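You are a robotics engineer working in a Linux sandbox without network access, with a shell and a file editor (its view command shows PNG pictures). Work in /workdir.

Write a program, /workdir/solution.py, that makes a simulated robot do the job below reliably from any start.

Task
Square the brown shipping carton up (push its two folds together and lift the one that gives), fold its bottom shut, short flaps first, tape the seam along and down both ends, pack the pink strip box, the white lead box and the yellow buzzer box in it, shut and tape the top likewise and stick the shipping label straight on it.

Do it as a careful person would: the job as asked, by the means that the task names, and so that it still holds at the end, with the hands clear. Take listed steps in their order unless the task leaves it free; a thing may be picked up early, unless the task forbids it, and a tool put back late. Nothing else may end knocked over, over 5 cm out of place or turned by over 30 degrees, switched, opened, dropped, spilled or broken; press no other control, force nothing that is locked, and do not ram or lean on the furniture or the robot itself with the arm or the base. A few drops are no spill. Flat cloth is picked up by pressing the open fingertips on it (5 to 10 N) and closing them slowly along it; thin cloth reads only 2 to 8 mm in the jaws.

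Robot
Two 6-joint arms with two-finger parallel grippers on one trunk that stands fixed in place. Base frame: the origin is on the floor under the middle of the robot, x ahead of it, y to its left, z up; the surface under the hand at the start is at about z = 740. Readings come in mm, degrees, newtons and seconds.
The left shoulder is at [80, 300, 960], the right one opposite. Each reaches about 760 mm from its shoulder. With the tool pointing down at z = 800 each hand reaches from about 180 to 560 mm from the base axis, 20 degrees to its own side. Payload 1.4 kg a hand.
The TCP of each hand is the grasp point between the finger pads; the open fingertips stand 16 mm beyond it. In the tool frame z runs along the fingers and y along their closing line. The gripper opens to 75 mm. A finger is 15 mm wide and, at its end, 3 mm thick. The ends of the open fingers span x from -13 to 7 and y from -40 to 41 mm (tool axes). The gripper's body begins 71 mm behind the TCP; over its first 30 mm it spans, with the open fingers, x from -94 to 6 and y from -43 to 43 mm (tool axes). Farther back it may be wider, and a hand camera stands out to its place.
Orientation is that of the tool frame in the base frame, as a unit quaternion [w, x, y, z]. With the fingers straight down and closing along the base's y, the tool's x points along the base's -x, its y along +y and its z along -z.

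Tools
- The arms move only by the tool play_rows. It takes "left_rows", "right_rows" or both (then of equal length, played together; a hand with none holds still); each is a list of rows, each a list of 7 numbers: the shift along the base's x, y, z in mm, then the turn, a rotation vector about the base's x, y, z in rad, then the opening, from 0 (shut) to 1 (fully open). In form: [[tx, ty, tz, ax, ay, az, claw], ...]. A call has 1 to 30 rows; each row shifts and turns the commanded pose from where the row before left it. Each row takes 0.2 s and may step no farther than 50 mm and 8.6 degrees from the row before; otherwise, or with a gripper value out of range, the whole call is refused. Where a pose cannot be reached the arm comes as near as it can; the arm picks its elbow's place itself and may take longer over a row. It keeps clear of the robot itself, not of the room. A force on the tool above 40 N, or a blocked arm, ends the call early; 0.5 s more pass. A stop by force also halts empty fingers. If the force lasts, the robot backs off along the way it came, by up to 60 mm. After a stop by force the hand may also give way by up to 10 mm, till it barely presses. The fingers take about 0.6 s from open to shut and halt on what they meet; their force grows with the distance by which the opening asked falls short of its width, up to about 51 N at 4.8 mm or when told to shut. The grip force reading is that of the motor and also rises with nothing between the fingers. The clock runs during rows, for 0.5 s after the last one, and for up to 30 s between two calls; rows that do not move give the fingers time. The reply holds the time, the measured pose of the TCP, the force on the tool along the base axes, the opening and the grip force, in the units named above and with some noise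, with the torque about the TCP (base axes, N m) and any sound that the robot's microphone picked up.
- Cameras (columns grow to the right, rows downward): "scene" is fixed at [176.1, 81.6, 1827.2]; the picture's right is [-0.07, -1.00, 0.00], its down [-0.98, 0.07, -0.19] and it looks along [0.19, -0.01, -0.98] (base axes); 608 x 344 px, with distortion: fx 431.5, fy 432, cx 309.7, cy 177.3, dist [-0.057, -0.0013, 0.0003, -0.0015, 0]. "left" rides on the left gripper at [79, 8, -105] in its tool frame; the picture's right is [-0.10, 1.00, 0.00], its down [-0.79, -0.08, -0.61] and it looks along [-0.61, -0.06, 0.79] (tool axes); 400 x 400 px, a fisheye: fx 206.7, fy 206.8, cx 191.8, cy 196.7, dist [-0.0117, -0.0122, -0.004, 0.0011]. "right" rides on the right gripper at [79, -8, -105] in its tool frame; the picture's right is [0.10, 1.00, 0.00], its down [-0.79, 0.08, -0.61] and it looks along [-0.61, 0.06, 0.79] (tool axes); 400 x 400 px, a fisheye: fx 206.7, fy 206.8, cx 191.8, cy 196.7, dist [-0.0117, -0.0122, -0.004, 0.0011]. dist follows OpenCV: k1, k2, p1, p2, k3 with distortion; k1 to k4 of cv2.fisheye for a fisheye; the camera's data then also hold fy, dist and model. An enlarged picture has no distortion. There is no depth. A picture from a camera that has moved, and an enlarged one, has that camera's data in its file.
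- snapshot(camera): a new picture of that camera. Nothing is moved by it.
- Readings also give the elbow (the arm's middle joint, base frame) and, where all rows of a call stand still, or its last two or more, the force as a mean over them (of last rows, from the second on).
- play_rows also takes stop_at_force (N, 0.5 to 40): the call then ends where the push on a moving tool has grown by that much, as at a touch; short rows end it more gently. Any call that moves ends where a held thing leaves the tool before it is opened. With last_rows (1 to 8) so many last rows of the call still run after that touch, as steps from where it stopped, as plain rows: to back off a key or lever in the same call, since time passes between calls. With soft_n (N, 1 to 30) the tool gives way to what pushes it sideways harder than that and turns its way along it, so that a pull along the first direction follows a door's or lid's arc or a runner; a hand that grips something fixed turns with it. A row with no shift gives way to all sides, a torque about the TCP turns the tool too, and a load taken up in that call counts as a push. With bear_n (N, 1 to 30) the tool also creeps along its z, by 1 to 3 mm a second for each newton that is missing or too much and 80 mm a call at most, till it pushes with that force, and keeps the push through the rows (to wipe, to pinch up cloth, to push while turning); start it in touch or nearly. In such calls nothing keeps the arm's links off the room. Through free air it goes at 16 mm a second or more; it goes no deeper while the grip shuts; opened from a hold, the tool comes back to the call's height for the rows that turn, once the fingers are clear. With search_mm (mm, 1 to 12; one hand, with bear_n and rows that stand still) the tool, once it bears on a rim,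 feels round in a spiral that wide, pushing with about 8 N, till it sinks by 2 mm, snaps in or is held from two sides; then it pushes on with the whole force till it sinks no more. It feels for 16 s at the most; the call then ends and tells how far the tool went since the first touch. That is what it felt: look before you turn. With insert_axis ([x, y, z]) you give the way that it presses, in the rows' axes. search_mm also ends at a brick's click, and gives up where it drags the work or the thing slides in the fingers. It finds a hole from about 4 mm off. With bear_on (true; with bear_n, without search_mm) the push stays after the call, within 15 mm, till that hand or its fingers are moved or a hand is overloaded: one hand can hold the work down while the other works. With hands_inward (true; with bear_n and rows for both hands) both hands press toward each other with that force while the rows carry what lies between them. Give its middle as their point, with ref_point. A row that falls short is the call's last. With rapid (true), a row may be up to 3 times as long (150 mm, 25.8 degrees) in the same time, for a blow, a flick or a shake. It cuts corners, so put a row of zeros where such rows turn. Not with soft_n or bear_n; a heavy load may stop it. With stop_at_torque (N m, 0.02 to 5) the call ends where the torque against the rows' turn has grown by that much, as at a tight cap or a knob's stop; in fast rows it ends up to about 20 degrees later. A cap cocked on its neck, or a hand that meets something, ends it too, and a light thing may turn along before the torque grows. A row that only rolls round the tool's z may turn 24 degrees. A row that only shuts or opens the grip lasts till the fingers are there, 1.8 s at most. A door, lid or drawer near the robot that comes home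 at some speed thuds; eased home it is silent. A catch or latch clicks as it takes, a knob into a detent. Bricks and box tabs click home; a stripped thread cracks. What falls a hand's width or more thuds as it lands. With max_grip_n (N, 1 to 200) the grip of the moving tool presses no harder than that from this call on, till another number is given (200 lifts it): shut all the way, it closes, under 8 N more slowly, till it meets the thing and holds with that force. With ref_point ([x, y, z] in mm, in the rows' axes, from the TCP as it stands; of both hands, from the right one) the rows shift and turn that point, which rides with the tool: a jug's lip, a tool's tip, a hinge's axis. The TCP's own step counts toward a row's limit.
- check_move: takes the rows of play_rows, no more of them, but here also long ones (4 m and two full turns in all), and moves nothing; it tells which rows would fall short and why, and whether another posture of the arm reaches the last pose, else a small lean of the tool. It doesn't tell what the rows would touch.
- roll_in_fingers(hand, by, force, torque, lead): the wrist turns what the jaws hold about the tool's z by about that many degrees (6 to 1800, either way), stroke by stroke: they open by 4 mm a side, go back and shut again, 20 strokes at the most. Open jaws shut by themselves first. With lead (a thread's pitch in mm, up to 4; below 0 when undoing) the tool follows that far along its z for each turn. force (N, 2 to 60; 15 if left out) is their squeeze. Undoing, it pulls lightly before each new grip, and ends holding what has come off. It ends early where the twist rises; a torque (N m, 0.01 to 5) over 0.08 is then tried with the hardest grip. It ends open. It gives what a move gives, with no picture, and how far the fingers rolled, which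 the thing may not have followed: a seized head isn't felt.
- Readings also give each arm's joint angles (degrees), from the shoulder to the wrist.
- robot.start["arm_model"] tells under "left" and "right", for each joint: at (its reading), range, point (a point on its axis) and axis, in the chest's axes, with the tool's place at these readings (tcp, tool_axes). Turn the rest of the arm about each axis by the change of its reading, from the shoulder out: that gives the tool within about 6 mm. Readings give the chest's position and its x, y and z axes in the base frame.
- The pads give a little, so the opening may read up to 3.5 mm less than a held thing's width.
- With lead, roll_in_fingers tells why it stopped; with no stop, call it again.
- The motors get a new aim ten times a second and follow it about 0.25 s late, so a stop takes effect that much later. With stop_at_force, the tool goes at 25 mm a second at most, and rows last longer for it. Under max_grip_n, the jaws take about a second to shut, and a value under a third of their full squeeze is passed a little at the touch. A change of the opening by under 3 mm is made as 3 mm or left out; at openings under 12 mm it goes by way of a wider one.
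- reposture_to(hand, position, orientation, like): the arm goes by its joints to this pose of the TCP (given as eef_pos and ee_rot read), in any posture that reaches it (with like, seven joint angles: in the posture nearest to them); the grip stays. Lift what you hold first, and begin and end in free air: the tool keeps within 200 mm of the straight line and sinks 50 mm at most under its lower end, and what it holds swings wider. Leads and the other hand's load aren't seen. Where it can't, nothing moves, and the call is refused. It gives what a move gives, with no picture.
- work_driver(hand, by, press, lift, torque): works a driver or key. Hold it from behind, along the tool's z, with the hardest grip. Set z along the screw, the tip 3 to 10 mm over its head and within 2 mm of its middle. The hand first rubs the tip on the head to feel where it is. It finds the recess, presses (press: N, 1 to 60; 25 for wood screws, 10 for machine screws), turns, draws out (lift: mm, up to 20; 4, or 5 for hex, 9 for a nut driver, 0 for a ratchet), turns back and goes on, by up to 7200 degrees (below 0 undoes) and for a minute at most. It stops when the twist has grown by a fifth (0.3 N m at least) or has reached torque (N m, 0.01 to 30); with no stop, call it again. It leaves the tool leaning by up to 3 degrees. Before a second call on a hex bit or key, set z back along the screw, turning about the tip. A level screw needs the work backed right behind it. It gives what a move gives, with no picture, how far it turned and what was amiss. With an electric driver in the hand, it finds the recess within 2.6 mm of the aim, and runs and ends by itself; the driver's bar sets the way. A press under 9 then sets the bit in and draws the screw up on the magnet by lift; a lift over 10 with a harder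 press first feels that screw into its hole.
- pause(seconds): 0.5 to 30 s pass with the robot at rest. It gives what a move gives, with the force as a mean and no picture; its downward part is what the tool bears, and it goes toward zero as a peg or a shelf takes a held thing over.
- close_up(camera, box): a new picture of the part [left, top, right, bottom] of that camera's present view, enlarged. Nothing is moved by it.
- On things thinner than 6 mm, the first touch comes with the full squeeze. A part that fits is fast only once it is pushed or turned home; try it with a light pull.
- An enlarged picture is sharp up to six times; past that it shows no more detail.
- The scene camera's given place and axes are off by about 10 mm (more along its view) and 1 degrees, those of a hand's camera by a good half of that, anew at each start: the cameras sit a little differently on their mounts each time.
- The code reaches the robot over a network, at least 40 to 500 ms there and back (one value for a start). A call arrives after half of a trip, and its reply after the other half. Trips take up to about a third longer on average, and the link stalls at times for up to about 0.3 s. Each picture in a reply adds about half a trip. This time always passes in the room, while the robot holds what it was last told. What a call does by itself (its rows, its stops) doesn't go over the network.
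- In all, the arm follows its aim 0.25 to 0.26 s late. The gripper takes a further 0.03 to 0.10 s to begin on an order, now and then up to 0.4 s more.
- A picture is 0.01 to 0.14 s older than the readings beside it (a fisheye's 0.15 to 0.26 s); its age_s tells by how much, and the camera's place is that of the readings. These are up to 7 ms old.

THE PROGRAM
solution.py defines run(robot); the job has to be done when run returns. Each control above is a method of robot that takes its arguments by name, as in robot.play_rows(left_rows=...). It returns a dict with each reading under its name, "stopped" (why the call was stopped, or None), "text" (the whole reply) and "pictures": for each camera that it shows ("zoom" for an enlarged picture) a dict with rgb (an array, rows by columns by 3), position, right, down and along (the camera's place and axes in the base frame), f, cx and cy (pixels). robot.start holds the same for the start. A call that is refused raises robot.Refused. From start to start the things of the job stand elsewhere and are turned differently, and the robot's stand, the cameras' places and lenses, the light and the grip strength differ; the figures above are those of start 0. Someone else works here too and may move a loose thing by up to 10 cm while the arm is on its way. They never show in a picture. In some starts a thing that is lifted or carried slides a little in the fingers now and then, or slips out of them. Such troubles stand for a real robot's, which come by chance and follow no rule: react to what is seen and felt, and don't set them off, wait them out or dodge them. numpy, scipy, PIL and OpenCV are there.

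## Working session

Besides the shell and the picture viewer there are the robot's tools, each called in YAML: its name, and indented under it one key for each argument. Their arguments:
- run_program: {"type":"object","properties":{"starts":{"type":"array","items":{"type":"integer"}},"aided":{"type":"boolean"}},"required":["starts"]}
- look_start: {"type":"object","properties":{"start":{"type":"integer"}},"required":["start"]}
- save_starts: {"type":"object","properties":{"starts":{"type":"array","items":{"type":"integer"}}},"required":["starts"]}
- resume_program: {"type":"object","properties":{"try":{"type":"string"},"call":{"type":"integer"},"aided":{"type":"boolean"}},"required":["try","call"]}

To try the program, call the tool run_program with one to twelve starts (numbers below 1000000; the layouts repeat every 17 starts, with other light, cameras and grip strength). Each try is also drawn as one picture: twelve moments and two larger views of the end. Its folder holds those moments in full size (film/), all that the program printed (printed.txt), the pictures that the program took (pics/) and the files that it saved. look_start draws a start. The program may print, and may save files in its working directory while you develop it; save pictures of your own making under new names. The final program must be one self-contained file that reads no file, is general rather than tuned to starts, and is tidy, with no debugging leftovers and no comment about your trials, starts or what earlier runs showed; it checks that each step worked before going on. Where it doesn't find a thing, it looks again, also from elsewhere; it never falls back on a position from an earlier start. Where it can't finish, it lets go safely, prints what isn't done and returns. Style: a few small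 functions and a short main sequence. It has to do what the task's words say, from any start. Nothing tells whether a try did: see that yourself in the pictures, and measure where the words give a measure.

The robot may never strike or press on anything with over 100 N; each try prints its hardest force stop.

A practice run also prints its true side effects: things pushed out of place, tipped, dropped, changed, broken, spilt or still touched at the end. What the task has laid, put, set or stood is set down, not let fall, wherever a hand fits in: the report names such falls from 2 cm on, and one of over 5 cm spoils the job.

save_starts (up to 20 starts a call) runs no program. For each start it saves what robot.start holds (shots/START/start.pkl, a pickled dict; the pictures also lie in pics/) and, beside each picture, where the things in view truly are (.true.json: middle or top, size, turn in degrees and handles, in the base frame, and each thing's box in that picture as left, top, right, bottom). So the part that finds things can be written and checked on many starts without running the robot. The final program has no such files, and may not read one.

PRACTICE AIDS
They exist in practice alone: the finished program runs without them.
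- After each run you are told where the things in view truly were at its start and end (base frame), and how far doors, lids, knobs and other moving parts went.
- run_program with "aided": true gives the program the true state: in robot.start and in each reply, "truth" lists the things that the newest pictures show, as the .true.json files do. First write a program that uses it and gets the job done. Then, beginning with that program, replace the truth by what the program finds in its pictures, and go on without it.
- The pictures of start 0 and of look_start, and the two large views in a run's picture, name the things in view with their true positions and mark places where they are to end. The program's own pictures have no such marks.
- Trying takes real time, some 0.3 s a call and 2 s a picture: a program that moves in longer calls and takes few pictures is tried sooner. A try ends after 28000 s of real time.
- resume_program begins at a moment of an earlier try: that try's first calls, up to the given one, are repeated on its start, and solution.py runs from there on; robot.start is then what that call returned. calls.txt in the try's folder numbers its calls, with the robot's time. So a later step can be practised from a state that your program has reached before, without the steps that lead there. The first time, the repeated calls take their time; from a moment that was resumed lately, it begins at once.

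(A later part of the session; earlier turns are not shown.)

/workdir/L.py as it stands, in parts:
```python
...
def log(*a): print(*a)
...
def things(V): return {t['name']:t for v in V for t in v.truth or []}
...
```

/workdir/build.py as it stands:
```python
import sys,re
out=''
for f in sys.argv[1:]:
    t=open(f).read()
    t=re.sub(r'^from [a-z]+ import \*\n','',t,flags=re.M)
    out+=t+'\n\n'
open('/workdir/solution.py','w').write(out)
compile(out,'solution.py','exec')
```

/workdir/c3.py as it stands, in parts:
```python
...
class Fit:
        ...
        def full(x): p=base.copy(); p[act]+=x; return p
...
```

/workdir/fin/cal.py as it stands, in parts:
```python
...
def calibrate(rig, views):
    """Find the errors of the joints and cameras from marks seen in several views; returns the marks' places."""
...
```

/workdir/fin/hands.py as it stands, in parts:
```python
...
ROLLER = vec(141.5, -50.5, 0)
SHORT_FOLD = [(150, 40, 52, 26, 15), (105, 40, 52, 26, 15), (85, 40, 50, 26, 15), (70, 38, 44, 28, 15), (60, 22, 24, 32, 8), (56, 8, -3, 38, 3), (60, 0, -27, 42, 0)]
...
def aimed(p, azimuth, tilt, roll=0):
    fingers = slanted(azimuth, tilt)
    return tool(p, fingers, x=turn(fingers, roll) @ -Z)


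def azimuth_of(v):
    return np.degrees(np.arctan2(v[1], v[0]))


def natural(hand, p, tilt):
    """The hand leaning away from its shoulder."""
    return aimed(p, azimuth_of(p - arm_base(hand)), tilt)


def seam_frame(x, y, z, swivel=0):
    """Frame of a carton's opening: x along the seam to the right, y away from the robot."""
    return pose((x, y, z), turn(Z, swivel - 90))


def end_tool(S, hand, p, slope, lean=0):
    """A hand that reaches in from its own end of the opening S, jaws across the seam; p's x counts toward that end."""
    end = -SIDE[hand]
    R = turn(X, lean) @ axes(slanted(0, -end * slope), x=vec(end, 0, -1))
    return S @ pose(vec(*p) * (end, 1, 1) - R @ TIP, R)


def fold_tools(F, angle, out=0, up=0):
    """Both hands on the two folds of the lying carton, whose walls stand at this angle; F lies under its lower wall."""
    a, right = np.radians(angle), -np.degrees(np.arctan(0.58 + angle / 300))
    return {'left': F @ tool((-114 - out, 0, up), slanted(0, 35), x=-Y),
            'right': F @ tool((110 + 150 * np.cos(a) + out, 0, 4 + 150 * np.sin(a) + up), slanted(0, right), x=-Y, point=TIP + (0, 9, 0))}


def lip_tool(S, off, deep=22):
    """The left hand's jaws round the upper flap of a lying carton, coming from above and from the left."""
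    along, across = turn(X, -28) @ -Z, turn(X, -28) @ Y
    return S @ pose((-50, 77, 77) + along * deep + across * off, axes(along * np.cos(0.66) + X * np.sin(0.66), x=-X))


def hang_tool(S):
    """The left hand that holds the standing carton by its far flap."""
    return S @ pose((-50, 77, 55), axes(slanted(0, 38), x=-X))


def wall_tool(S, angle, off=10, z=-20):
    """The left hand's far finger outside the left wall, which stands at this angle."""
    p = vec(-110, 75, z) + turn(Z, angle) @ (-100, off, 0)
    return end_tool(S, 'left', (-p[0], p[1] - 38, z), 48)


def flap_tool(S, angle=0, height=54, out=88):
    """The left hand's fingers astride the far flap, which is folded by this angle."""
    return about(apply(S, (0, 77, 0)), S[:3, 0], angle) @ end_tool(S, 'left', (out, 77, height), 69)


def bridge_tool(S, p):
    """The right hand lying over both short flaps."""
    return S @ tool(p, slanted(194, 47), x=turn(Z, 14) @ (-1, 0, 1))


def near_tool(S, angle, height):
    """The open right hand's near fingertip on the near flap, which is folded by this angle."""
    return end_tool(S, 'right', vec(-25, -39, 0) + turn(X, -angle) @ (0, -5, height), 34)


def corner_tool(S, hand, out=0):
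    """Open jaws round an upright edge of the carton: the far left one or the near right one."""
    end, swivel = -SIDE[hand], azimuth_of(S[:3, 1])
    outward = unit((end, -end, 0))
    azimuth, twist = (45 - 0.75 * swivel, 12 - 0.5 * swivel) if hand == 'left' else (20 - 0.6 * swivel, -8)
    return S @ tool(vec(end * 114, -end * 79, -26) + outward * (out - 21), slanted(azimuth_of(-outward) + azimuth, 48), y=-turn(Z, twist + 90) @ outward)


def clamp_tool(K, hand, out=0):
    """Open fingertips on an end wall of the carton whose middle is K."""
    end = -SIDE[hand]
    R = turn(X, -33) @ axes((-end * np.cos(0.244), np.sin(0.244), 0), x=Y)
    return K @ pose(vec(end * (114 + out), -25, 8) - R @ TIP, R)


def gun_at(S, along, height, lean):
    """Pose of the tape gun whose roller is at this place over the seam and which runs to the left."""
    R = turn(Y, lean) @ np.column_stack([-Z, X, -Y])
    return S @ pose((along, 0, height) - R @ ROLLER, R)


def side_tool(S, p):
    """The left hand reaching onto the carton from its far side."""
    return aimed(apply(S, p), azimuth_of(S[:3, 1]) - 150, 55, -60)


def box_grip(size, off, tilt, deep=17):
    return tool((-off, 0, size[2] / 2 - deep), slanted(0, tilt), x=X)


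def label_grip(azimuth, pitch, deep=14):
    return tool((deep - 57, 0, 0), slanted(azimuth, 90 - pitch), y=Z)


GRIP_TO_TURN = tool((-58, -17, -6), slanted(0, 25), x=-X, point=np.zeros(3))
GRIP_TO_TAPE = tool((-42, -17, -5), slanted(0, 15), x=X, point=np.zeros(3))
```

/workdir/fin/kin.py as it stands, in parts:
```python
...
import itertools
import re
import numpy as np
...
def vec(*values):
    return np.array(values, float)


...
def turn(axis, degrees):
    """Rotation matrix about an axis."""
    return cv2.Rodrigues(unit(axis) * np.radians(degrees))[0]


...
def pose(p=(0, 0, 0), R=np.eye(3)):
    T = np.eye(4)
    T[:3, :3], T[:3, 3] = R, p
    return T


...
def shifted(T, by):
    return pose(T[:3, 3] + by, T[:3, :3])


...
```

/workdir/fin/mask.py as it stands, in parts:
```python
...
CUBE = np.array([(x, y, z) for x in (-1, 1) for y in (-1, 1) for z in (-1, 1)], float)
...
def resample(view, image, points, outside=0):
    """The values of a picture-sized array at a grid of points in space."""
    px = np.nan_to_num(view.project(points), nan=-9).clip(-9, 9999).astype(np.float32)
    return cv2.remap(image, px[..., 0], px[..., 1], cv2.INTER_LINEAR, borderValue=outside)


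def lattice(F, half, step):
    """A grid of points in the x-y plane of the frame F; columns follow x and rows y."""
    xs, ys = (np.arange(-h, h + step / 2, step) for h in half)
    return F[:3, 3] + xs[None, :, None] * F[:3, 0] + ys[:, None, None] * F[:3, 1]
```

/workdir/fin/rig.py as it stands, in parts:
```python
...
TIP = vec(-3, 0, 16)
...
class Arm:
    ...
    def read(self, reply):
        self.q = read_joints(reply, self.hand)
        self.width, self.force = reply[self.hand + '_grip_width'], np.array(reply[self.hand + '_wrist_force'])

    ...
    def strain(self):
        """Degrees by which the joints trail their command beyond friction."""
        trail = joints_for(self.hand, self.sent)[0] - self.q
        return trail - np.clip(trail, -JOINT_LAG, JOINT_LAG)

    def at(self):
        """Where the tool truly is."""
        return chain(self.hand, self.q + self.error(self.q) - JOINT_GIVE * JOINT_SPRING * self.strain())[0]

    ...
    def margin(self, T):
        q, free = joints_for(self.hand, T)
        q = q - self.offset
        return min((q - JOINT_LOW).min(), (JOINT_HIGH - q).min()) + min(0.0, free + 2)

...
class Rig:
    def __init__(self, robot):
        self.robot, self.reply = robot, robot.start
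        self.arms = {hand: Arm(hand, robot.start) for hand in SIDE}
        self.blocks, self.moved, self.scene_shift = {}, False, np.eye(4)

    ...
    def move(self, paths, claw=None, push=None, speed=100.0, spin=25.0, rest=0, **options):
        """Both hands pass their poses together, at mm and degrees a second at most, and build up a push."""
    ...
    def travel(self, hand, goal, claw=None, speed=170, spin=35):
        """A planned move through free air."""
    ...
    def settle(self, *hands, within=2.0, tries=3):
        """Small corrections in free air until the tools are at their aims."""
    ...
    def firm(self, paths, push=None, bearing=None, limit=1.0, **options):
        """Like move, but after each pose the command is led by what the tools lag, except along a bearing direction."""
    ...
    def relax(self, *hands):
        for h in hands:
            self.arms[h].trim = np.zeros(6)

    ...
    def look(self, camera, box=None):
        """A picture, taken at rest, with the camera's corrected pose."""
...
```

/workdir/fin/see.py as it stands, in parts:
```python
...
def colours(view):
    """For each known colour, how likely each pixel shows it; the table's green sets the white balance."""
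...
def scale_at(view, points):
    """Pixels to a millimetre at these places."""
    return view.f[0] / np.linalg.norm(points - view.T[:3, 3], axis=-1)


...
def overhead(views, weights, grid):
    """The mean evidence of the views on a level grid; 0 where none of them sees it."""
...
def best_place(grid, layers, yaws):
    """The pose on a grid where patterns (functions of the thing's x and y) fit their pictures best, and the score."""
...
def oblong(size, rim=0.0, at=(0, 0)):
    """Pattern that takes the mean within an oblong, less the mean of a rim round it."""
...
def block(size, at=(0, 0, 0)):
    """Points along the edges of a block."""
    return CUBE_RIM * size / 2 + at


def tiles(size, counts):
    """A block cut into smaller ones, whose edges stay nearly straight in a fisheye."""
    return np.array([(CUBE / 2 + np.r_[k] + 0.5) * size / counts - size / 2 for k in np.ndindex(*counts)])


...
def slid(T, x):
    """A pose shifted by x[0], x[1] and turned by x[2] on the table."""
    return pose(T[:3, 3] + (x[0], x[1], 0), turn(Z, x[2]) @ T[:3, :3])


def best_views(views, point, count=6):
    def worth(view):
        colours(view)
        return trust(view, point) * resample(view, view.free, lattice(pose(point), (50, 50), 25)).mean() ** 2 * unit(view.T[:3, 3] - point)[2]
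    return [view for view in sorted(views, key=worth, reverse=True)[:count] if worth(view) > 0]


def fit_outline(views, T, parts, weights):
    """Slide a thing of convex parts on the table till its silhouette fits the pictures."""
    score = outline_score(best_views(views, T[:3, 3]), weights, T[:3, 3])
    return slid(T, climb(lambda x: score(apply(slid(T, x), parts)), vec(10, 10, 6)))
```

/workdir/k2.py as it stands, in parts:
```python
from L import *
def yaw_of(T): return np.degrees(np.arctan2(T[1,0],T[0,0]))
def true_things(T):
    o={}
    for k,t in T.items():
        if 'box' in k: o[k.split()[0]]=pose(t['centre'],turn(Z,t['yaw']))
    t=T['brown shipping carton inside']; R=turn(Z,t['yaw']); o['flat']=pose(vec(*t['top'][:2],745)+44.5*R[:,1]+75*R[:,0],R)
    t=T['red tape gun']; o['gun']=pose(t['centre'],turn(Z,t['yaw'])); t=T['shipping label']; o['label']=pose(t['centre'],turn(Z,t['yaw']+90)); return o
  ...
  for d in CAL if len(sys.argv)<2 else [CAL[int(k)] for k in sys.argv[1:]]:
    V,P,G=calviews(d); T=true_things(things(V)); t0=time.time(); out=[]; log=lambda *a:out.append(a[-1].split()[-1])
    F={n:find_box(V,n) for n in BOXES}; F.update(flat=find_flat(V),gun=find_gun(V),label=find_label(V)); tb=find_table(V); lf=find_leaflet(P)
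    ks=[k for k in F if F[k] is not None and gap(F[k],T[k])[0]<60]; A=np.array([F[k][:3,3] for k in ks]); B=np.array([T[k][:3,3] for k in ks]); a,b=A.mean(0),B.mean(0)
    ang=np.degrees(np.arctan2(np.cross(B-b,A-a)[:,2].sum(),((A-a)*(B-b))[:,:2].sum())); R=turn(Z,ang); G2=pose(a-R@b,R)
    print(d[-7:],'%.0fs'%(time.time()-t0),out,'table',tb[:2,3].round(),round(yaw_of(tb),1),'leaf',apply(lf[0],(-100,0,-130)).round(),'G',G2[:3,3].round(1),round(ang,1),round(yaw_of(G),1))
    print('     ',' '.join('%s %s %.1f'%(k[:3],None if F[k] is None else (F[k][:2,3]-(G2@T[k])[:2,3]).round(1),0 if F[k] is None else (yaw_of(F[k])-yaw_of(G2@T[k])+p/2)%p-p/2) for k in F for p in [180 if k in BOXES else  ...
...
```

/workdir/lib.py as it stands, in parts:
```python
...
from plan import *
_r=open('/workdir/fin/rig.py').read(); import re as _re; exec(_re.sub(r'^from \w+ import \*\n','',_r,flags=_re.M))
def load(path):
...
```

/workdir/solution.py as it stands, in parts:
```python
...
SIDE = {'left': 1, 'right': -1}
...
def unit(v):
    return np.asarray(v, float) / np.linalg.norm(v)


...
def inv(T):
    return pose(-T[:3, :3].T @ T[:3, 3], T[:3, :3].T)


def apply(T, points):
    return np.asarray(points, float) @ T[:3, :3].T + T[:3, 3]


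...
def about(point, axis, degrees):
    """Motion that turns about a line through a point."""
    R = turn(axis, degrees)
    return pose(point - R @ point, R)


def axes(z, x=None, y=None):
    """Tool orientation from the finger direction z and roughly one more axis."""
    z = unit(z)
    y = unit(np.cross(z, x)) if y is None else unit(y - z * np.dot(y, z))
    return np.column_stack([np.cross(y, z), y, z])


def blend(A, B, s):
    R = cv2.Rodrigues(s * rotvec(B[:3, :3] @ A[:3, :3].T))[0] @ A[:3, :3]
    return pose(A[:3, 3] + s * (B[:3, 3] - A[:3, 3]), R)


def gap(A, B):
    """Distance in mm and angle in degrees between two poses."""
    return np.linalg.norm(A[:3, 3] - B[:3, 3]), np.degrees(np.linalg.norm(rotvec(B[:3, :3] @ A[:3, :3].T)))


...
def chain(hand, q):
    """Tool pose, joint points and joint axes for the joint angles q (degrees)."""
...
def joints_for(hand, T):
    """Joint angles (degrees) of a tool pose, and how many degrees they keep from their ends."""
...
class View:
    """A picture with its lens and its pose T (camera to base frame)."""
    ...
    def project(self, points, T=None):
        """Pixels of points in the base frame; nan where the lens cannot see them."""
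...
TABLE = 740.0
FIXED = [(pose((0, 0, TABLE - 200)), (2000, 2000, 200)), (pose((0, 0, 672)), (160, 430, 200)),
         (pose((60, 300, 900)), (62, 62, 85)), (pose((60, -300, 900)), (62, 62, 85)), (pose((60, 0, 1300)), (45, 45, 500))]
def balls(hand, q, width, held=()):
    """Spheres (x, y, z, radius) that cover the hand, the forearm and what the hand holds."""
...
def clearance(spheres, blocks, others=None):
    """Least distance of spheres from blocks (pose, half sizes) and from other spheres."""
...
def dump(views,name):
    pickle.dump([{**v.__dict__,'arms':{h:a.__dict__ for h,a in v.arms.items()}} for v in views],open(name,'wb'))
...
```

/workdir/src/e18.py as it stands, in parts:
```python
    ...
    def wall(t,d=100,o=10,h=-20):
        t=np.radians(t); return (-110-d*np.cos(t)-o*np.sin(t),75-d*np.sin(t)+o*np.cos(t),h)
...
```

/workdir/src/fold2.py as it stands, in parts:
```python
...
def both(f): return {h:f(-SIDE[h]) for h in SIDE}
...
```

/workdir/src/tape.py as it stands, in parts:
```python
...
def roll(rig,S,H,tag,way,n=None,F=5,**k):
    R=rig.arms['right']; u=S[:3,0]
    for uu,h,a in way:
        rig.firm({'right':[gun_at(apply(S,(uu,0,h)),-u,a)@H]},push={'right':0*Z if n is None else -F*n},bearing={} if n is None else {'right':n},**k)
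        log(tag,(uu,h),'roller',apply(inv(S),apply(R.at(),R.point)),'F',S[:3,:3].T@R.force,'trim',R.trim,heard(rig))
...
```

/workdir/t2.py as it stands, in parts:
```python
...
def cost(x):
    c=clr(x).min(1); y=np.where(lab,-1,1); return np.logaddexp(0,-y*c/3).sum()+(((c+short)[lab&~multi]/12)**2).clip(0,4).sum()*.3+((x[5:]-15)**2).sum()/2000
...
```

```bash
cd /workdir && cat > fin/things.py <<'EOF'
from see import *

BOXES = {'pink': vec(115, 52, 36), 'white': vec(105, 55, 38), 'yellow': vec(80, 54, 34)}
LABEL, LABEL_HEIGHT = vec(114, 76, 0), 75
FLAT = vec(374, 255, 10)
SOLID = {'grey': 1, 'pink': 1, 'yellow': 1, 'tape': 1, 'green': -1, 'card': -0.6}
CARD = {'card': 1, 'tape': 0.6, 'green': -1, 'grey': -0.5, 'pink': -0.2, 'yellow': -0.5, 'red': -0.5}
ROLL = {'red': 1, 'tape': 1, 'pink': 0.5, 'green': -1, 'grey': -0.6, 'card': -0.3}
RED = {'red': 1, 'pink': 0.3, 'tape': -1, 'green': -1, 'grey': -0.6, 'card': -1, 'yellow': -1}
PAPER = {'white': 2, 'grey': -1, 'green': -1, 'card': -1}
GUN_PARTS = np.array([[(36 + 35 * np.cos(a), 10.5 + 35 * np.sin(a), 24) for a in np.arange(32) * np.pi / 16], block(vec(126, 17.5, 26), (-86, -17, 0))])


def area(height, near=None, reach=170, step=4.0):
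    """A level grid over the whole table or round a pose."""
    if near is None:
        return lattice(pose((490, -70, TABLE + height)), (400, 720), step)
    return lattice(pose((*near[:2, 3], TABLE + height)), (reach, reach), step)


def find_table(views):
    """The x of the table's near edge and the y of its left edge."""
    grid = lattice(pose((450, 0, TABLE)), (450, 950), 5)
    green = cv2.morphologyEx((overhead(views, {'green': 1}, grid) > 0.5).astype(np.uint8), cv2.MORPH_OPEN, np.ones((7, 7)))
    spots = grid[green > 0]
    return np.percentile(spots[np.abs(spots[:, 1]) < 300, 0], 0.5), np.percentile(spots[spots[:, 0] < 550, 1], 99.5)


def find_leaflet(marks):
    """The block behind the leaflet's printed face."""
    spots = marks[(marks[:, 2] > TABLE + 90) & (marks[:, 2] < TABLE + 290) & (marks[:, 0] > 480)]
    for most in (60, 25, 10, 5):
        plane = np.linalg.lstsq(np.c_[spots[:, 1:] - (0, TABLE), np.ones(len(spots))], spots[:, 0], rcond=None)[0]
        spots = spots[np.abs(np.c_[spots[:, 1:] - (0, TABLE), np.ones(len(spots))] @ plane - spots[:, 0]) < most]
    y = np.percentile(spots[:, 1], (1, 99)).mean()
    foot = pose((plane[2] + plane[0] * y, y, TABLE), turn(Z, -np.degrees(np.arctan(plane[0]))) @ turn(Y, np.degrees(np.arctan(plane[1]))))
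    return foot @ pose((100, 0, 130)), vec(100, 235, 180)


def find_box(views, near, name):
    size, grid = BOXES[name], area(BOXES[name][2], near)
    hues = {hue: 5 if hue == name else -4 for hue in ('pink', 'yellow', 'tape', 'red')}
    if name == 'white':
        hues.update(white=1, card=-2)
    layers = [(overhead(views, SOLID, grid), oblong(size, 16), 85), (overhead(views, hues, grid), oblong(size + 12), 75)]
    T, score = best_place(grid, layers, range(0, 180, 12))
    log('   ', name, 'score %.2f' % score)  #D
    if score > 1.3:
        return fit_outline(views, shifted(T, -size[2] / 2 * Z), [block(size)], SOLID)


def find_flat(views, near):
    """The flat carton's middle, with x from its short panel to its printed one."""
    grid = area(FLAT[2], near, 330)
    T, score = best_place(grid, [(overhead(views, CARD, grid), oblong(FLAT, 20), 250)], range(0, 180, 6))
    log('    flat score %.2f' % score)  #D
    if score > 0.8:
        T = fit_outline(views, shifted(T, -FLAT[2] / 2 * Z), tiles(FLAT, (7, 5, 1)), CARD)
        if near is not None:
            return slid(T, (0, 0, 180 * (T[:3, 0] @ near[:3, 0] < 0)))
        ink = 0
        for view in best_views(views, T[:3, 3], 10):
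            strip = lattice(shifted(T, 7 * Z), (150, 28), 1.5)
            dark = cv2.morphologyEx(resample(view, view.rgb[..., 1], strip), cv2.MORPH_BLACKHAT, np.ones((9, 9)))
            seen = cv2.erode(resample(view, view.free * (colours(view)['card'] > 0.3), strip), np.ones((5, 5)))
            ink += seen[:, -60:].mean() * seen[:, :60].mean() * ((dark * seen)[:, -60:].mean() - (dark * seen)[:, :60].mean())
        log('    ink %.1f' % ink)  #D
        return slid(T, (0, 0, 180 * (ink < 0)))


def find_gun(views, near):
    grid = area(45, near, 260)
    layers = [(overhead(views, ROLL, grid), oblong((96, 96), 18, (36, 8)), 130), (overhead(views, {'red': 1}, grid), oblong((120, 28), 0, (-90, -17)), 160)]
    T, score = best_place(grid, layers, range(0, 360, 8))
    log('    gun score %.2f' % score)  #D
    if score > 1.0:
        return fit_outline(views, shifted(T, -16 * Z), GUN_PARTS, RED)


def find_label(views, near):
    """The label's middle, with x from its free end into the feeder."""
    grid = area(LABEL_HEIGHT, near)
    feeder = overhead(views, {'grey': 2, 'white': -2}, grid)
    T, score = best_place(grid, [(overhead(views, PAPER, grid), oblong(LABEL, 14), 85), (feeder, oblong((118, 118), 0, (25, 0)), 110)], range(0, 360, 8))
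    log('    label score %.2f' % score)  #D
    if score > 1.5:
        return fit_outline(views, T, [block(LABEL)], PAPER)


FINDERS = {'flat': find_flat, 'gun': find_gun, 'label': find_label, **{name: partial(find_box, name=name) for name in BOXES}}
EOF
sed -i 's/^import re$/import re\nfrom functools import partial/' fin/kin.py
python3 - <<'EOF'
s=open('/workdir/k2.py').read()
s=s.replace("log=lambda *a:out.append(a[-1].split()[-1])","L.log=lambda *a:out.append(a[-1].split()[-1])").replace("from L import *","from L import *\nimport L")
s=s.replace("F={n:find_box(V,n) for n in BOXES}; F.update(flat=find_flat(V),gun=find_gun(V),label=find_label(V));","F={n:f(V,None) for n,f in FINDERS.items()};").replace("tb[:2,3].round(),round(yaw_of(tb),1)","np.round(tb)").replace("+75*R[:,0]","+77*R[:,0]").replace("out,'table'","' '.join(out),'table'")
open('/workdir/k2.py','w').write(s)
EOF
(python3 k2.py 0 1 2 3 4 5 6 7 8 > /tmp/a.txt & python3 k2.py 9 10 11 12 13 14 15 16 > /tmp/b.txt; wait); cat /tmp/a.txt /tmp/b.txt | sed 's/leaf.*/ /' | cut -c1-170
```

```text
_start0 9s 1.79 -31.6 1.86 2.27 2.65 2.17 2.77 table [230. 640.]  
      fla [ 0.9 -0.4] -0.3 gun [-0.1  2.7] 0.8 lab [-1.3  2. ] -0.1 pin [-0.5 -0.3] 0.0 whi [ 0.9 -1.8] -0.2 yel [ 0.1 -2.2] -0.1
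_start1 8s 1.54 -41.7 1.90 2.40 2.58 2.01 2.13 table [290. 605.]  
      fla [-0.7 -0.1] 1.5 gun [0.5 2.9] 0.2 lab [-0.5  1.6] 0.3 pin [-0.6 -0.4] -0.4 whi [ 1.7 -2.5] -0.6 yel [-0.3 -1.4] -1.0
_start2 8s 1.46 -39.3 2.04 2.29 2.78 2.03 1.40 table [315. 525.]  
      fla [ 1.  -0.6] 0.5 gun [-0.3  2.4] -0.2 lab [-0.6  1.6] 0.1 pin [-0.2 -1.1] -0.2 whi [ 0.6 -1.1] -0.4 yel [-0.4 -1.2] -0.3
_start3 6s 1.62 -60.8 2.00 2.59 2.14 1.97 1.85 table [325. 600.]  
      fla [0.5 2.9] 0.5 gun [0.6 0.1] 0.3 lab [-1.   0.9] 0.5 pin [-0.  -0.2] -1.0 whi [ 0.7 -1.9] -0.1 yel [-0.9 -1.9] 1.4
_start4 6s 1.32 -36.7 2.09 2.52 2.94 2.00 1.80 table [245. 555.]  
      fla [-1.8 -0.3] 1.2 gun [0.4 2. ] 0.3 lab [0.2 1.6] -0.0 pin [ 0.3 -1. ] 0.1 whi [ 0.7 -1.2] -0.5 yel [ 0.2 -1. ] 1.0
_start5 6s 1.68 -15.6 1.89 2.51 2.64 1.97 2.03 table [230. 450.]  
      fla [ 0.1 -3. ] -0.6 gun [-0.2  3.9] -0.5 lab [-1.2  3.8] -0.3 pin [ 1.5 -1.3] -0.1 whi [-0.3 -2.3] -0.4 yel [ 0.1 -1. ] -0.4
_start6 6s 1.76 -30.7 2.03 2.44 2.67 1.86 1.81 table [275. 540.]  
      fla [ 2.5 -0.3] -0.3 gun [-0.7  1.6] 0.9 lab [-1.   2.9] -0.5 pin [ 0.3 -0.7] 0.1 whi [-1.1 -2.7] 0.8 yel [-0.  -0.9] -0.8
_start7 6s 1.61 -43.8 1.84 2.55 3.18 1.95 1.88 table [180. 563.]  
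      fla [-3.6  1.7] 1.3 gun [ 2.6 -1. ] 1.6 lab [-0.6  1. ] 0.3 pin [ 0.9 -1.8] 0.5 whi [1.8 0.7] -0.4 yel [-1.1 -0.7] 0.0
_start8 6s 1.47 -42.6 1.55 2.53 2.32 1.98 2.09 table [270. 505.]  
      fla [ 0.4 -3.3] 0.5 gun [2.  0.5] 0.7 lab [-1.9  0.4] -0.3 pin [-0.8  3. ] -1.9 whi [1.3 1.1] -0.2 yel [-1.1 -1.7] 1.0
_start9 9s 1.67 -30.0 1.83 2.30 2.87 2.05 2.59 table [135. 570.]  
      fla [ 0.9 -3.2] -0.2 gun [1.  6.8] -0.3 lab [-3.5  3.9] -1.4 pin [ 0.9 -1. ] -0.4 whi [ 0.3 -2.2] -1.6 yel [ 0.4 -4.3] -1.1
start10 9s 1.72 -43.1 2.05 2.52 2.27 1.94 2.11 table [275. 625.]  
      fla [1.8 2.6] -0.6 gun [0.5 3.7] 0.5 lab [-2.6  3.1] -0.2 pin [-0.1 -2.1] -1.5 whi [ 0.6 -3.4] -0.2 yel [-0.3 -4. ] -0.5
start11 9s 1.80 -31.8 1.97 2.62 2.96 2.03 1.95 table [175. 560.]  
      fla [ 0.2 -1.7] -0.3 gun [0.8 1.5] 0.7 lab [-1.1  2. ] 0.1 pin [-1.1 -1.2] -0.3 whi [1.9 0.1] -0.3 yel [-0.7 -0.8] 0.3
start12 6s 1.76 -57.7 2.00 2.49 2.57 2.03 1.65 table [230. 560.]  
      fla [ 2.  -1.8] -0.4 gun [0.5 4.8] 0.9 lab [-3.1  4. ] 1.0 pin [ 1.5 -2.5] -0.1 whi [ 0.9 -3.7] 0.1 yel [-1.9 -0.8] 0.7
start13 7s 1.59 -41.1 2.05 2.53 2.49 2.23 2.29 table [140. 515.]  
      fla [-2.4 -0.5] 1.1 gun [ 2.7 -3.2] 1.3 lab [-1.  -0.7] -0.1 pin [0.7 2.8] 0.4 whi [0.4 1.6] -1.3 yel [-0.3 -0.1] -0.2
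start14 6s 1.83 -22.8 2.07 2.38 2.54 1.98 2.34 table [180. 500.]  
      fla [-1.3 -2.5] 0.9 gun [1.2 1.4] 1.1 lab [-1.4  1.4] 0.4 pin [ 0.8 -1.2] -2.9 whi [0.4 0.2] 0.1 yel [0.3 0.7] -0.2
start15 6s 1.72 -16.5 1.99 2.62 3.17 1.95 2.75 table [140. 605.]  
      fla [-0.1 -2.4] 0.5 gun [0.3 1.7] 0.1 lab [-0.6  1.2] 0.4 pin [ 0.9 -0.8] -0.6 whi [-0.2  0.9] -0.4 yel [-0.2 -0.5] -1.2
start16 6s 1.55 -10.3 1.34 2.44 2.85 1.94 2.20 table [130. 480.]  
      fla [-4.  -0.7] -0.2 gun [ 2.5 -1.2] -0.7 lab [-0.6  0. ] -0.7 pin [1.9 0.7] 0.5 whi [-0.1  1.1] -0.3 yel [0.3 0.1] 0.3
```

```bash
cd /workdir && cut -c1-160 runs/046_start0/log.txt | head; cut -c1-150 runs/046_start0/calls.txt | head -24; grep -l "G=12" runs/*/solution.py | head -3; for r in $(grep -l "G=" runs/0[0-2]*/solution.py | head -4); do echo $r; grep -n "G=" $r | cut -c1-200; done
```

```text
   T: Kbf=0 Ktf=0 Kw=178 fbf=0 ftf=0 lbf=0 ltf=0 lw=2 {'c inside': ([355.0, 3.0, 818.0], -84.0, None)}
touch t18 l at [387.3 130.6 754.9] err [3.8 1.8 1.8] 0.5deg F [-2.7  1.1  1.6] w 0.0
touch t18 r at [ 426.7 -273.2  759.1] err [ 1.8 -8.3  4.8] 0.8deg F [ 4.6 -5.5  3.6] w 12.4
   squared lW=88   
sq t30 l at [388.2 125.9 752.2] err [ 4.8 -4.  -0.9] 0.9deg F [-2.3  3.1  4. ] w 0.0
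sq t30 r at [ 409.2 -121.   902.3] err [-1.4  8.6  2.5] 2.0deg F [ 5.  -1.7  1.7] w 12.4
CHECKPOINT sq call 21
    th=87  | c [398.8   7.8 819.5] yaw -83.3 uz -0.01 v [0.99 0.12 0.  ] 
under t50 l at [296.2  20.5 907.4] err [ 1.  -1.  -0.3] 0.4deg F [ 0.8 -2.2 -2.9] w 60.4
   under th=86  | c [398.6   7.2 818.5] yaw -83.3 uz -0.00 v [ 0.99  0.12 -0.  ] 
1 4.4 s play_rows
2 6.0 s play_rows
3 6.9 s play_rows
4 10.9 s play_rows
5 12.0 s play_rows
6 12.1 s snapshot
7 14.4 s play_rows
8 15.2 s play_rows
9 16.1 s play_rows
10 17.1 s play_rows
11 18.1 s play_rows
12 19.7 s play_rows
13 20.7 s play_rows
14 21.8 s play_rows
15 22.8 s play_rows
16 24.2 s play_rows
17 26.2 s play_rows
18 28.6 s play_rows
19 30.4 s play_rows
20 30.5 s snapshot
21 31.6 s play_rows
22 31.7 s snapshot
23 32.8 s play_rows
24 34.2 s play_rows
runs/016_start0/solution.py
runs/017_start0/solution.py
runs/018_start0/solution.py
runs/007_start8/solution.py
333:        if 'gun' in t['name']: log(t); G=pose(t['centre'],turn(Z,t['yaw']))
runs/008_start8/solution.py
333:        if 'gun' in t['name']: log(t); G=pose(t['centre'],turn(Z,t['yaw']))
runs/016_start0/solution.py
383:    G=12
runs/017_start0/solution.py
383:    G=12
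```

```bash
cd /workdir && cat > fin/carton.py <<'EOF'
from things import *

FLAPS = ('near', 'far', 'left', 'right')


class Carton:
    """The carton as seen from the opening S that is being worked on: the angle of its walls, of each flap, and of the flaps at the other end."""

    def __init__(self, S, **angles):
        self.S, self.angles = S, {'walls': 90.0, 'other': 0.0, **dict.fromkeys(FLAPS, 0.0), **angles}

    def slant(self):
        """From the middle of the opening to the middle of the far wall."""
        return turn(Z, self.angles['walls']) @ (75, 0, 0) + 2 * Y

    def changed(self, x=0, y=0, yaw=0, **angles):
        """The carton slid on the table and with other angles; the near wall stays in place as the walls turn."""
        new = Carton(self.S, **{**self.angles, **angles})
        new.S = slid(self.S, (x, y, yaw)) @ pose(new.slant() - self.slant())
        return new

    def panels(self):
        """Walls and flaps, each as its middle and two half edges."""
        across = turn(Z, self.angles['walls']) @ X
        outward = np.cross(across, Z)
        sides = [(-self.slant(), 110 * X, -Y, 0), (self.slant(), 110 * X, Y, 0), (-110 * X - 2 * outward, 73 * across, -outward, 4), (110 * X + 2 * outward, 73 * across, outward, 4)]
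        panels = []
        for name, (middle, half, out, sunk) in zip(FLAPS, sides):
            panels.append((middle - 50.5 * Z, half * 1.02, (50.5 - sunk) * Z))
            for angle, end in ((self.angles[name], 1), (self.angles['other'], -1)):
                flap = 38.5 * (np.cos(np.radians(angle)) * end * Z - np.sin(np.radians(angle)) * out)
                panels.append((middle + (end * (50.5 - sunk) - 50.5) * Z + flap, half, flap))
        panels = np.array(panels) @ self.S[:3, :3].T
        panels[:, 0] += self.S[:3, 3]
        return panels

    def corners(self):
        panels = self.panels()
        return panels[:, :1] + vec((1, 1), (1, -1), (-1, -1), (-1, 1)) @ panels[:, 1:]

    def block(self):
        points = apply(inv(self.S), self.corners().reshape(-1, 3))
        return self.S @ pose((points.max(0) + points.min(0)) / 2), np.ptp(points, axis=0) / 2 + 2

    def turned_over(self):
        """The same carton, shut at this end, as seen from its other opening."""
        return Carton(self.S @ pose((0, 0, -101), turn(X, 180)), walls=180 - self.angles['walls'], other=90.0)
EOF
cat > fin/world.py <<'EOF'
from hands import *
from cal import *
from carton import *

PARK = (12, -18, 105, 65, 0, 0)
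LOOKS = [(15, 12, 163, -62, -64, -85), (-61, 25, 145, -74, 38, -85), (-25, 58, 31, 69, -22, -107), (-64, 22, 72, 76, 36, -89),
         (-36, 17, 99, 49, -1, -27), (-14, 16, 100, 39, 0, 0), (-61, 54, 58, 75, 41, -16), (-28, 43, 38, 76, 8, 88),
         (-58, 26, 69, 77, 10, 103), (-64, -2, 160, -52, 44, 72), (5, 15, 158, -73, -58, 92), (21, -15, 135, 29, -60, 107),
         (9, -1, 120, 46, 1, 17)]
UNKNOWN_ROOM = {'things': (pose((0, 0, TABLE)), (2000, 2000, 78)), 'wall': (pose((0, 990, 1000)), (2000, 500, 1000)),
                'leaflet': (pose((510, 0, TABLE), turn(Y, 30)) @ pose((200, 0, 150)), (200, 420, 170))}
BULK = {'flat': ((0, 0, 0), FLAT), 'gun': ((0, 0, 0), vec(307, 125, 58)), 'label': ((13, 0, -38), vec(142, 118, 78)),
        **{name: ((0, 0, 0), size) for name, size in BOXES.items()}}
NONE = np.zeros(3)


class Failed(Exception):
    """A step of the job did not work."""


def check(fine, what):
    if not fine:
        raise Failed(what)


def go_to_posture(rig, hand, q=PARK):
    side = SIDE[hand]
    rig.travel(hand, chain(hand, vec(*q) * (side, 1, 1, 1, side, side))[0], 1, speed=220, spin=40)


def close_up(rig, point, radius):
    """The scene camera's enlarged picture of a place, in a list that is empty if it does not see the place."""
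    middle, size = rig.scene.project(point), vec(*rig.scene.rgb.shape[1::-1])
    half = size / size[1] * radius * scale_at(rig.scene, point)
    low, high = (middle - half).clip(0, size), (middle + half).clip(0, size)
    return [rig.look('scene', np.r_[low, high])] if (high - low > half).all() else []


def glance(rig, point, radius=190):
    """Pictures of a place from all the cameras that face it."""
    views = close_up(rig, point, radius)
    for hand, arm in rig.arms.items():
        sight = apply(inv(arm.at()), point) - (79, 0, -105)
        if unit(sight) @ (-0.61, 0, 0.79) > 0.5 and np.linalg.norm(sight) < 560:
            views.append(rig.look(hand))
    return views


def look_round(rig, hands, postures=LOOKS):
    views = []
    for hand in hands:
        for q in postures:
            go_to_posture(rig, hand, q)
            views.append(rig.look(hand))
        go_to_posture(rig, hand)
    return views


def remember(rig, name, T):
    shift, size = BULK[name]
    rig.things[name], rig.blocks[name] = T, (T @ pose(shift), size / 2)
    return T


def locate(rig, name):
    """Look at a thing again; if it is not where it was, look for it all over the table."""
    near = rig.things.get(name)
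    views = [] if near is None else glance(rig, near[:3, 3], 200 if name in ('flat', 'gun') else 130)
    T = FINDERS[name](views, near) if views else None
    noted(rig, name, views, T)  #D
    if T is None:
        free = [hand for hand, arm in rig.arms.items() if arm.claw > 0.3 and not arm.held]
        T = FINDERS[name](look_round(rig, free, LOOKS[2:9]) + [rig.look('scene')], None)
    check(T is not None, 'cannot find the ' + name)
    return remember(rig, name, T)


def survey(rig):
    """Look round with all cameras, calibrate the robot by what they see, and find the room and the things."""
    rig.blocks = dict(UNKNOWN_ROOM)
    for hand in SIDE:
        go_to_posture(rig, hand)
    rig.scene = rig.look('scene')
    views = [rig.scene]
    for place in ((740, 100, 880), (740, -100, 880), (390, 30, 745), (560, -380, 800), (450, 300, 770)):
        views += close_up(rig, vec(*place), 150)
    views += look_round(rig, SIDE)
    marks = calibrate(rig, [view for view in views if view.camera == 'scene' or np.abs(view.arms[view.camera].strain()).max() < 1.5])
    for arm in rig.arms.values():
        arm.aim = arm.at()
    rig.edge, rig.wall = find_table(views)
    rig.blocks = {'wall': (pose((0, rig.wall + 500, 1000)), (2000, 500, 1000)), 'leaflet': find_leaflet(marks)}
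    found = {name: find(views, None) for name, find in FINDERS.items()}
    align(rig, views, found)  #D
    for name in sorted(found, key=lambda name: found[name] is None):
        locate(rig, name) if found[name] is None else remember(rig, name, found[name])


def note_carton(rig, carton):
    rig.carton, rig.blocks['carton'] = carton, carton.block()
    return carton.S


def see_carton(rig, *loose, expected=None, **angles):
    """Measure where the carton is, and those of its angles that may have changed."""
    guess = (rig.carton if expected is None else Carton(expected, **rig.carton.angles)).changed(**angles)
    views = glance(rig, guess.block()[0][:3, 3])
    return note_carton(rig, fit_carton(rig, views, guess, loose))


def solid(rig, *skip):
    return FIXED + [block for name, block in rig.blocks.items() if name not in skip]


def ease(rig, hand, poses, blocks, width=30, held=()):
    """The least of the degrees that the joints keep from their ends and of the millimetres that the hand keeps from blocks."""
    least = np.inf
    for T in poses:
        least = min(least, rig.arms[hand].margin(T))
        if least > -5:
            spheres = balls(hand, joints_for(hand, T)[0], width, held)
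            least = min(least, clearance(spheres, blocks[1:]) + 6, clearance(spheres[4:], blocks[:1]) + 6)
    return least


def choose(options, cost, worth, enough=10):
    """The option whose worth, counted up to what is enough, most exceeds its cost; and that worth."""
    best = (-np.inf, None, None)
    for option in sorted(options, key=cost):
        if enough - cost(option) <= best[0]:
            break
        value = min(enough, worth(option))
        best = max(best, (value - cost(option), option, value), key=lambda b: b[0])
    return best[1:]


def site(rig, usual, poses, swivels=(0,), sweep=(0, 0, 0)):
    """The place near the usual one for a carton at which the hands best take their poses and it stands free on the table."""
    blocks = solid(rig, 'carton', 'flat', *BOXES)

    def worth(change):
        carton = Carton(slid(usual.S, change), **usual.angles)
        rim = np.vstack([a + (np.roll(a, 1, 0) - a) * s for a in carton.corners() for s in (0, 0.5)])
        room = clearance(np.c_[np.vstack([rim, rim + sweep]), np.zeros(2 * len(rim))], blocks[1:])
        return min(room - 4, rim[:, 0].mean() - rig.edge - 75, *(ease(rig, hand, own, blocks) for hand, own in poses(carton.S).items()))
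    changes = itertools.product(range(-80, 41, 10), range(-60, 41, 20), swivels)
    change, value = choose(changes, lambda c: 0.05 * np.linalg.norm(vec(*c) * (1, 1, 2)), worth)
    log('site', change, 'worth %.0f' % value)  #D
    return slid(usual.S, change)


def reach(rig, poses, claw, *loose):
    """Bring the hands to their poses near the carton; they follow if it turns out to have moved."""
    for _ in range(4):
        S = rig.carton.S
        for hand, T in poses(S).items():
            rig.travel(hand, T, claw)
        rig.settle(*poses(S))
        if (gap(S, see_carton(rig, *loose)) < vec(14, 7)).all():
            return rig.carton.S
    raise Failed('the carton does not stay in place')


def reach_thing(rig, hand, name, hover, claw):
    """Bring a hand to its pose near a thing; it follows if the thing turns out to have moved."""
    for _ in range(4):
        T = rig.things[name]
        rig.travel(hand, hover(T), claw)
        rig.settle(hand)
        seen = locate(rig, name)
        if name in BOXES and seen[:3, 0] @ T[:3, 0] < 0:
            seen = remember(rig, name, slid(seen, (0, 0, 180)))
        if (gap(T, seen) < vec(14, 10)).all():
            return seen
    raise Failed('the %s does not stay in place' % name)


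def lift(rig, *hands, by=45 * Z):
    rig.relax(*hands)
    rig.move({hand: shifted(rig.arms[hand].aim, by) for hand in hands}, push=dict.fromkeys(hands, NONE))


def short_of(rig, hand):
    arm = rig.arms[hand]
    return gap(arm.at(), arm.aim)[0]
EOF
cat > fin/job.py <<'EOF'
from world import *

LYING = pose((0, 0, 0), turn(X, 90))
BOTTOM_UP, UPRIGHT = TABLE + 178, TABLE + 103
BOX_PLACES = {'white': ((-49, 30), 29, 10), 'yellow': ((57, 30), -22, -18), 'pink': ((0, -31), 0, -2)}
GUN_BALLS = vec((-135, -17, 0, 22), (-95, -17, 0, 22), (-50, -17, 0, 25), (36, 8, 0, 58), (100, -30, 0, 30), (138, -48, 0, 28))
TAPE_RUN = {'up': [(126, -52, 25), (126, -34, 25), (126, -16, 25)],
            'over': [(132, -4, 25), (132, 22, 24), (112, 26, 23), (96, 24, 22), (94, 20, 22)],
            'first half': [(92, 14, 22), (65, 14, 21), (35, 14, 20), (5, 14, 18)],
            'second half': [(-25, 14, 6), (-60, 14, -10), (-92, 14, -25)],
            'edge': [(-104, 14, -30)],
            'round': [(-120, 22, -38), (-138, 16, -48), (-138, -16, -55), (-134, -22, -55)],
            'down': [(-126, -22, -55), (-126, -40, -55), (-126, -56, -55)],
            'cut': [(-132, -58, -28)],
            'away': [(-160, -72, -25)]}
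TIPPING = [(0, 882), (15, 898), (30, 903), (45, 898), (60, 880), (72, 855), (80, 835), (82, 819)]


def load(arm, grip=None, spheres=(), weight=0.0, middle=NONE, point=None):
    """Tell an arm what it holds with this grip, or that it is empty."""
    back = np.eye(4) if grip is None else inv(grip)
    arm.held = [(*apply(back, sphere[:3]), sphere[3]) for sphere in spheres]
    arm.weight, arm.weight_at, arm.point = weight, apply(back, middle), TIP if point is None else apply(back, point)


def box_balls(name):
    return [(x * (BOXES[name][0] / 2 - 25), 0, 0, 30) for x in (-1, 0, 1)]


def grip_ease(rig, name, B, grip):
    return ease(rig, 'left', [shifted(B @ grip, z * Z) for z in (0, 55)], solid(rig, name), 75)


def packing_grip(rig, name, B):
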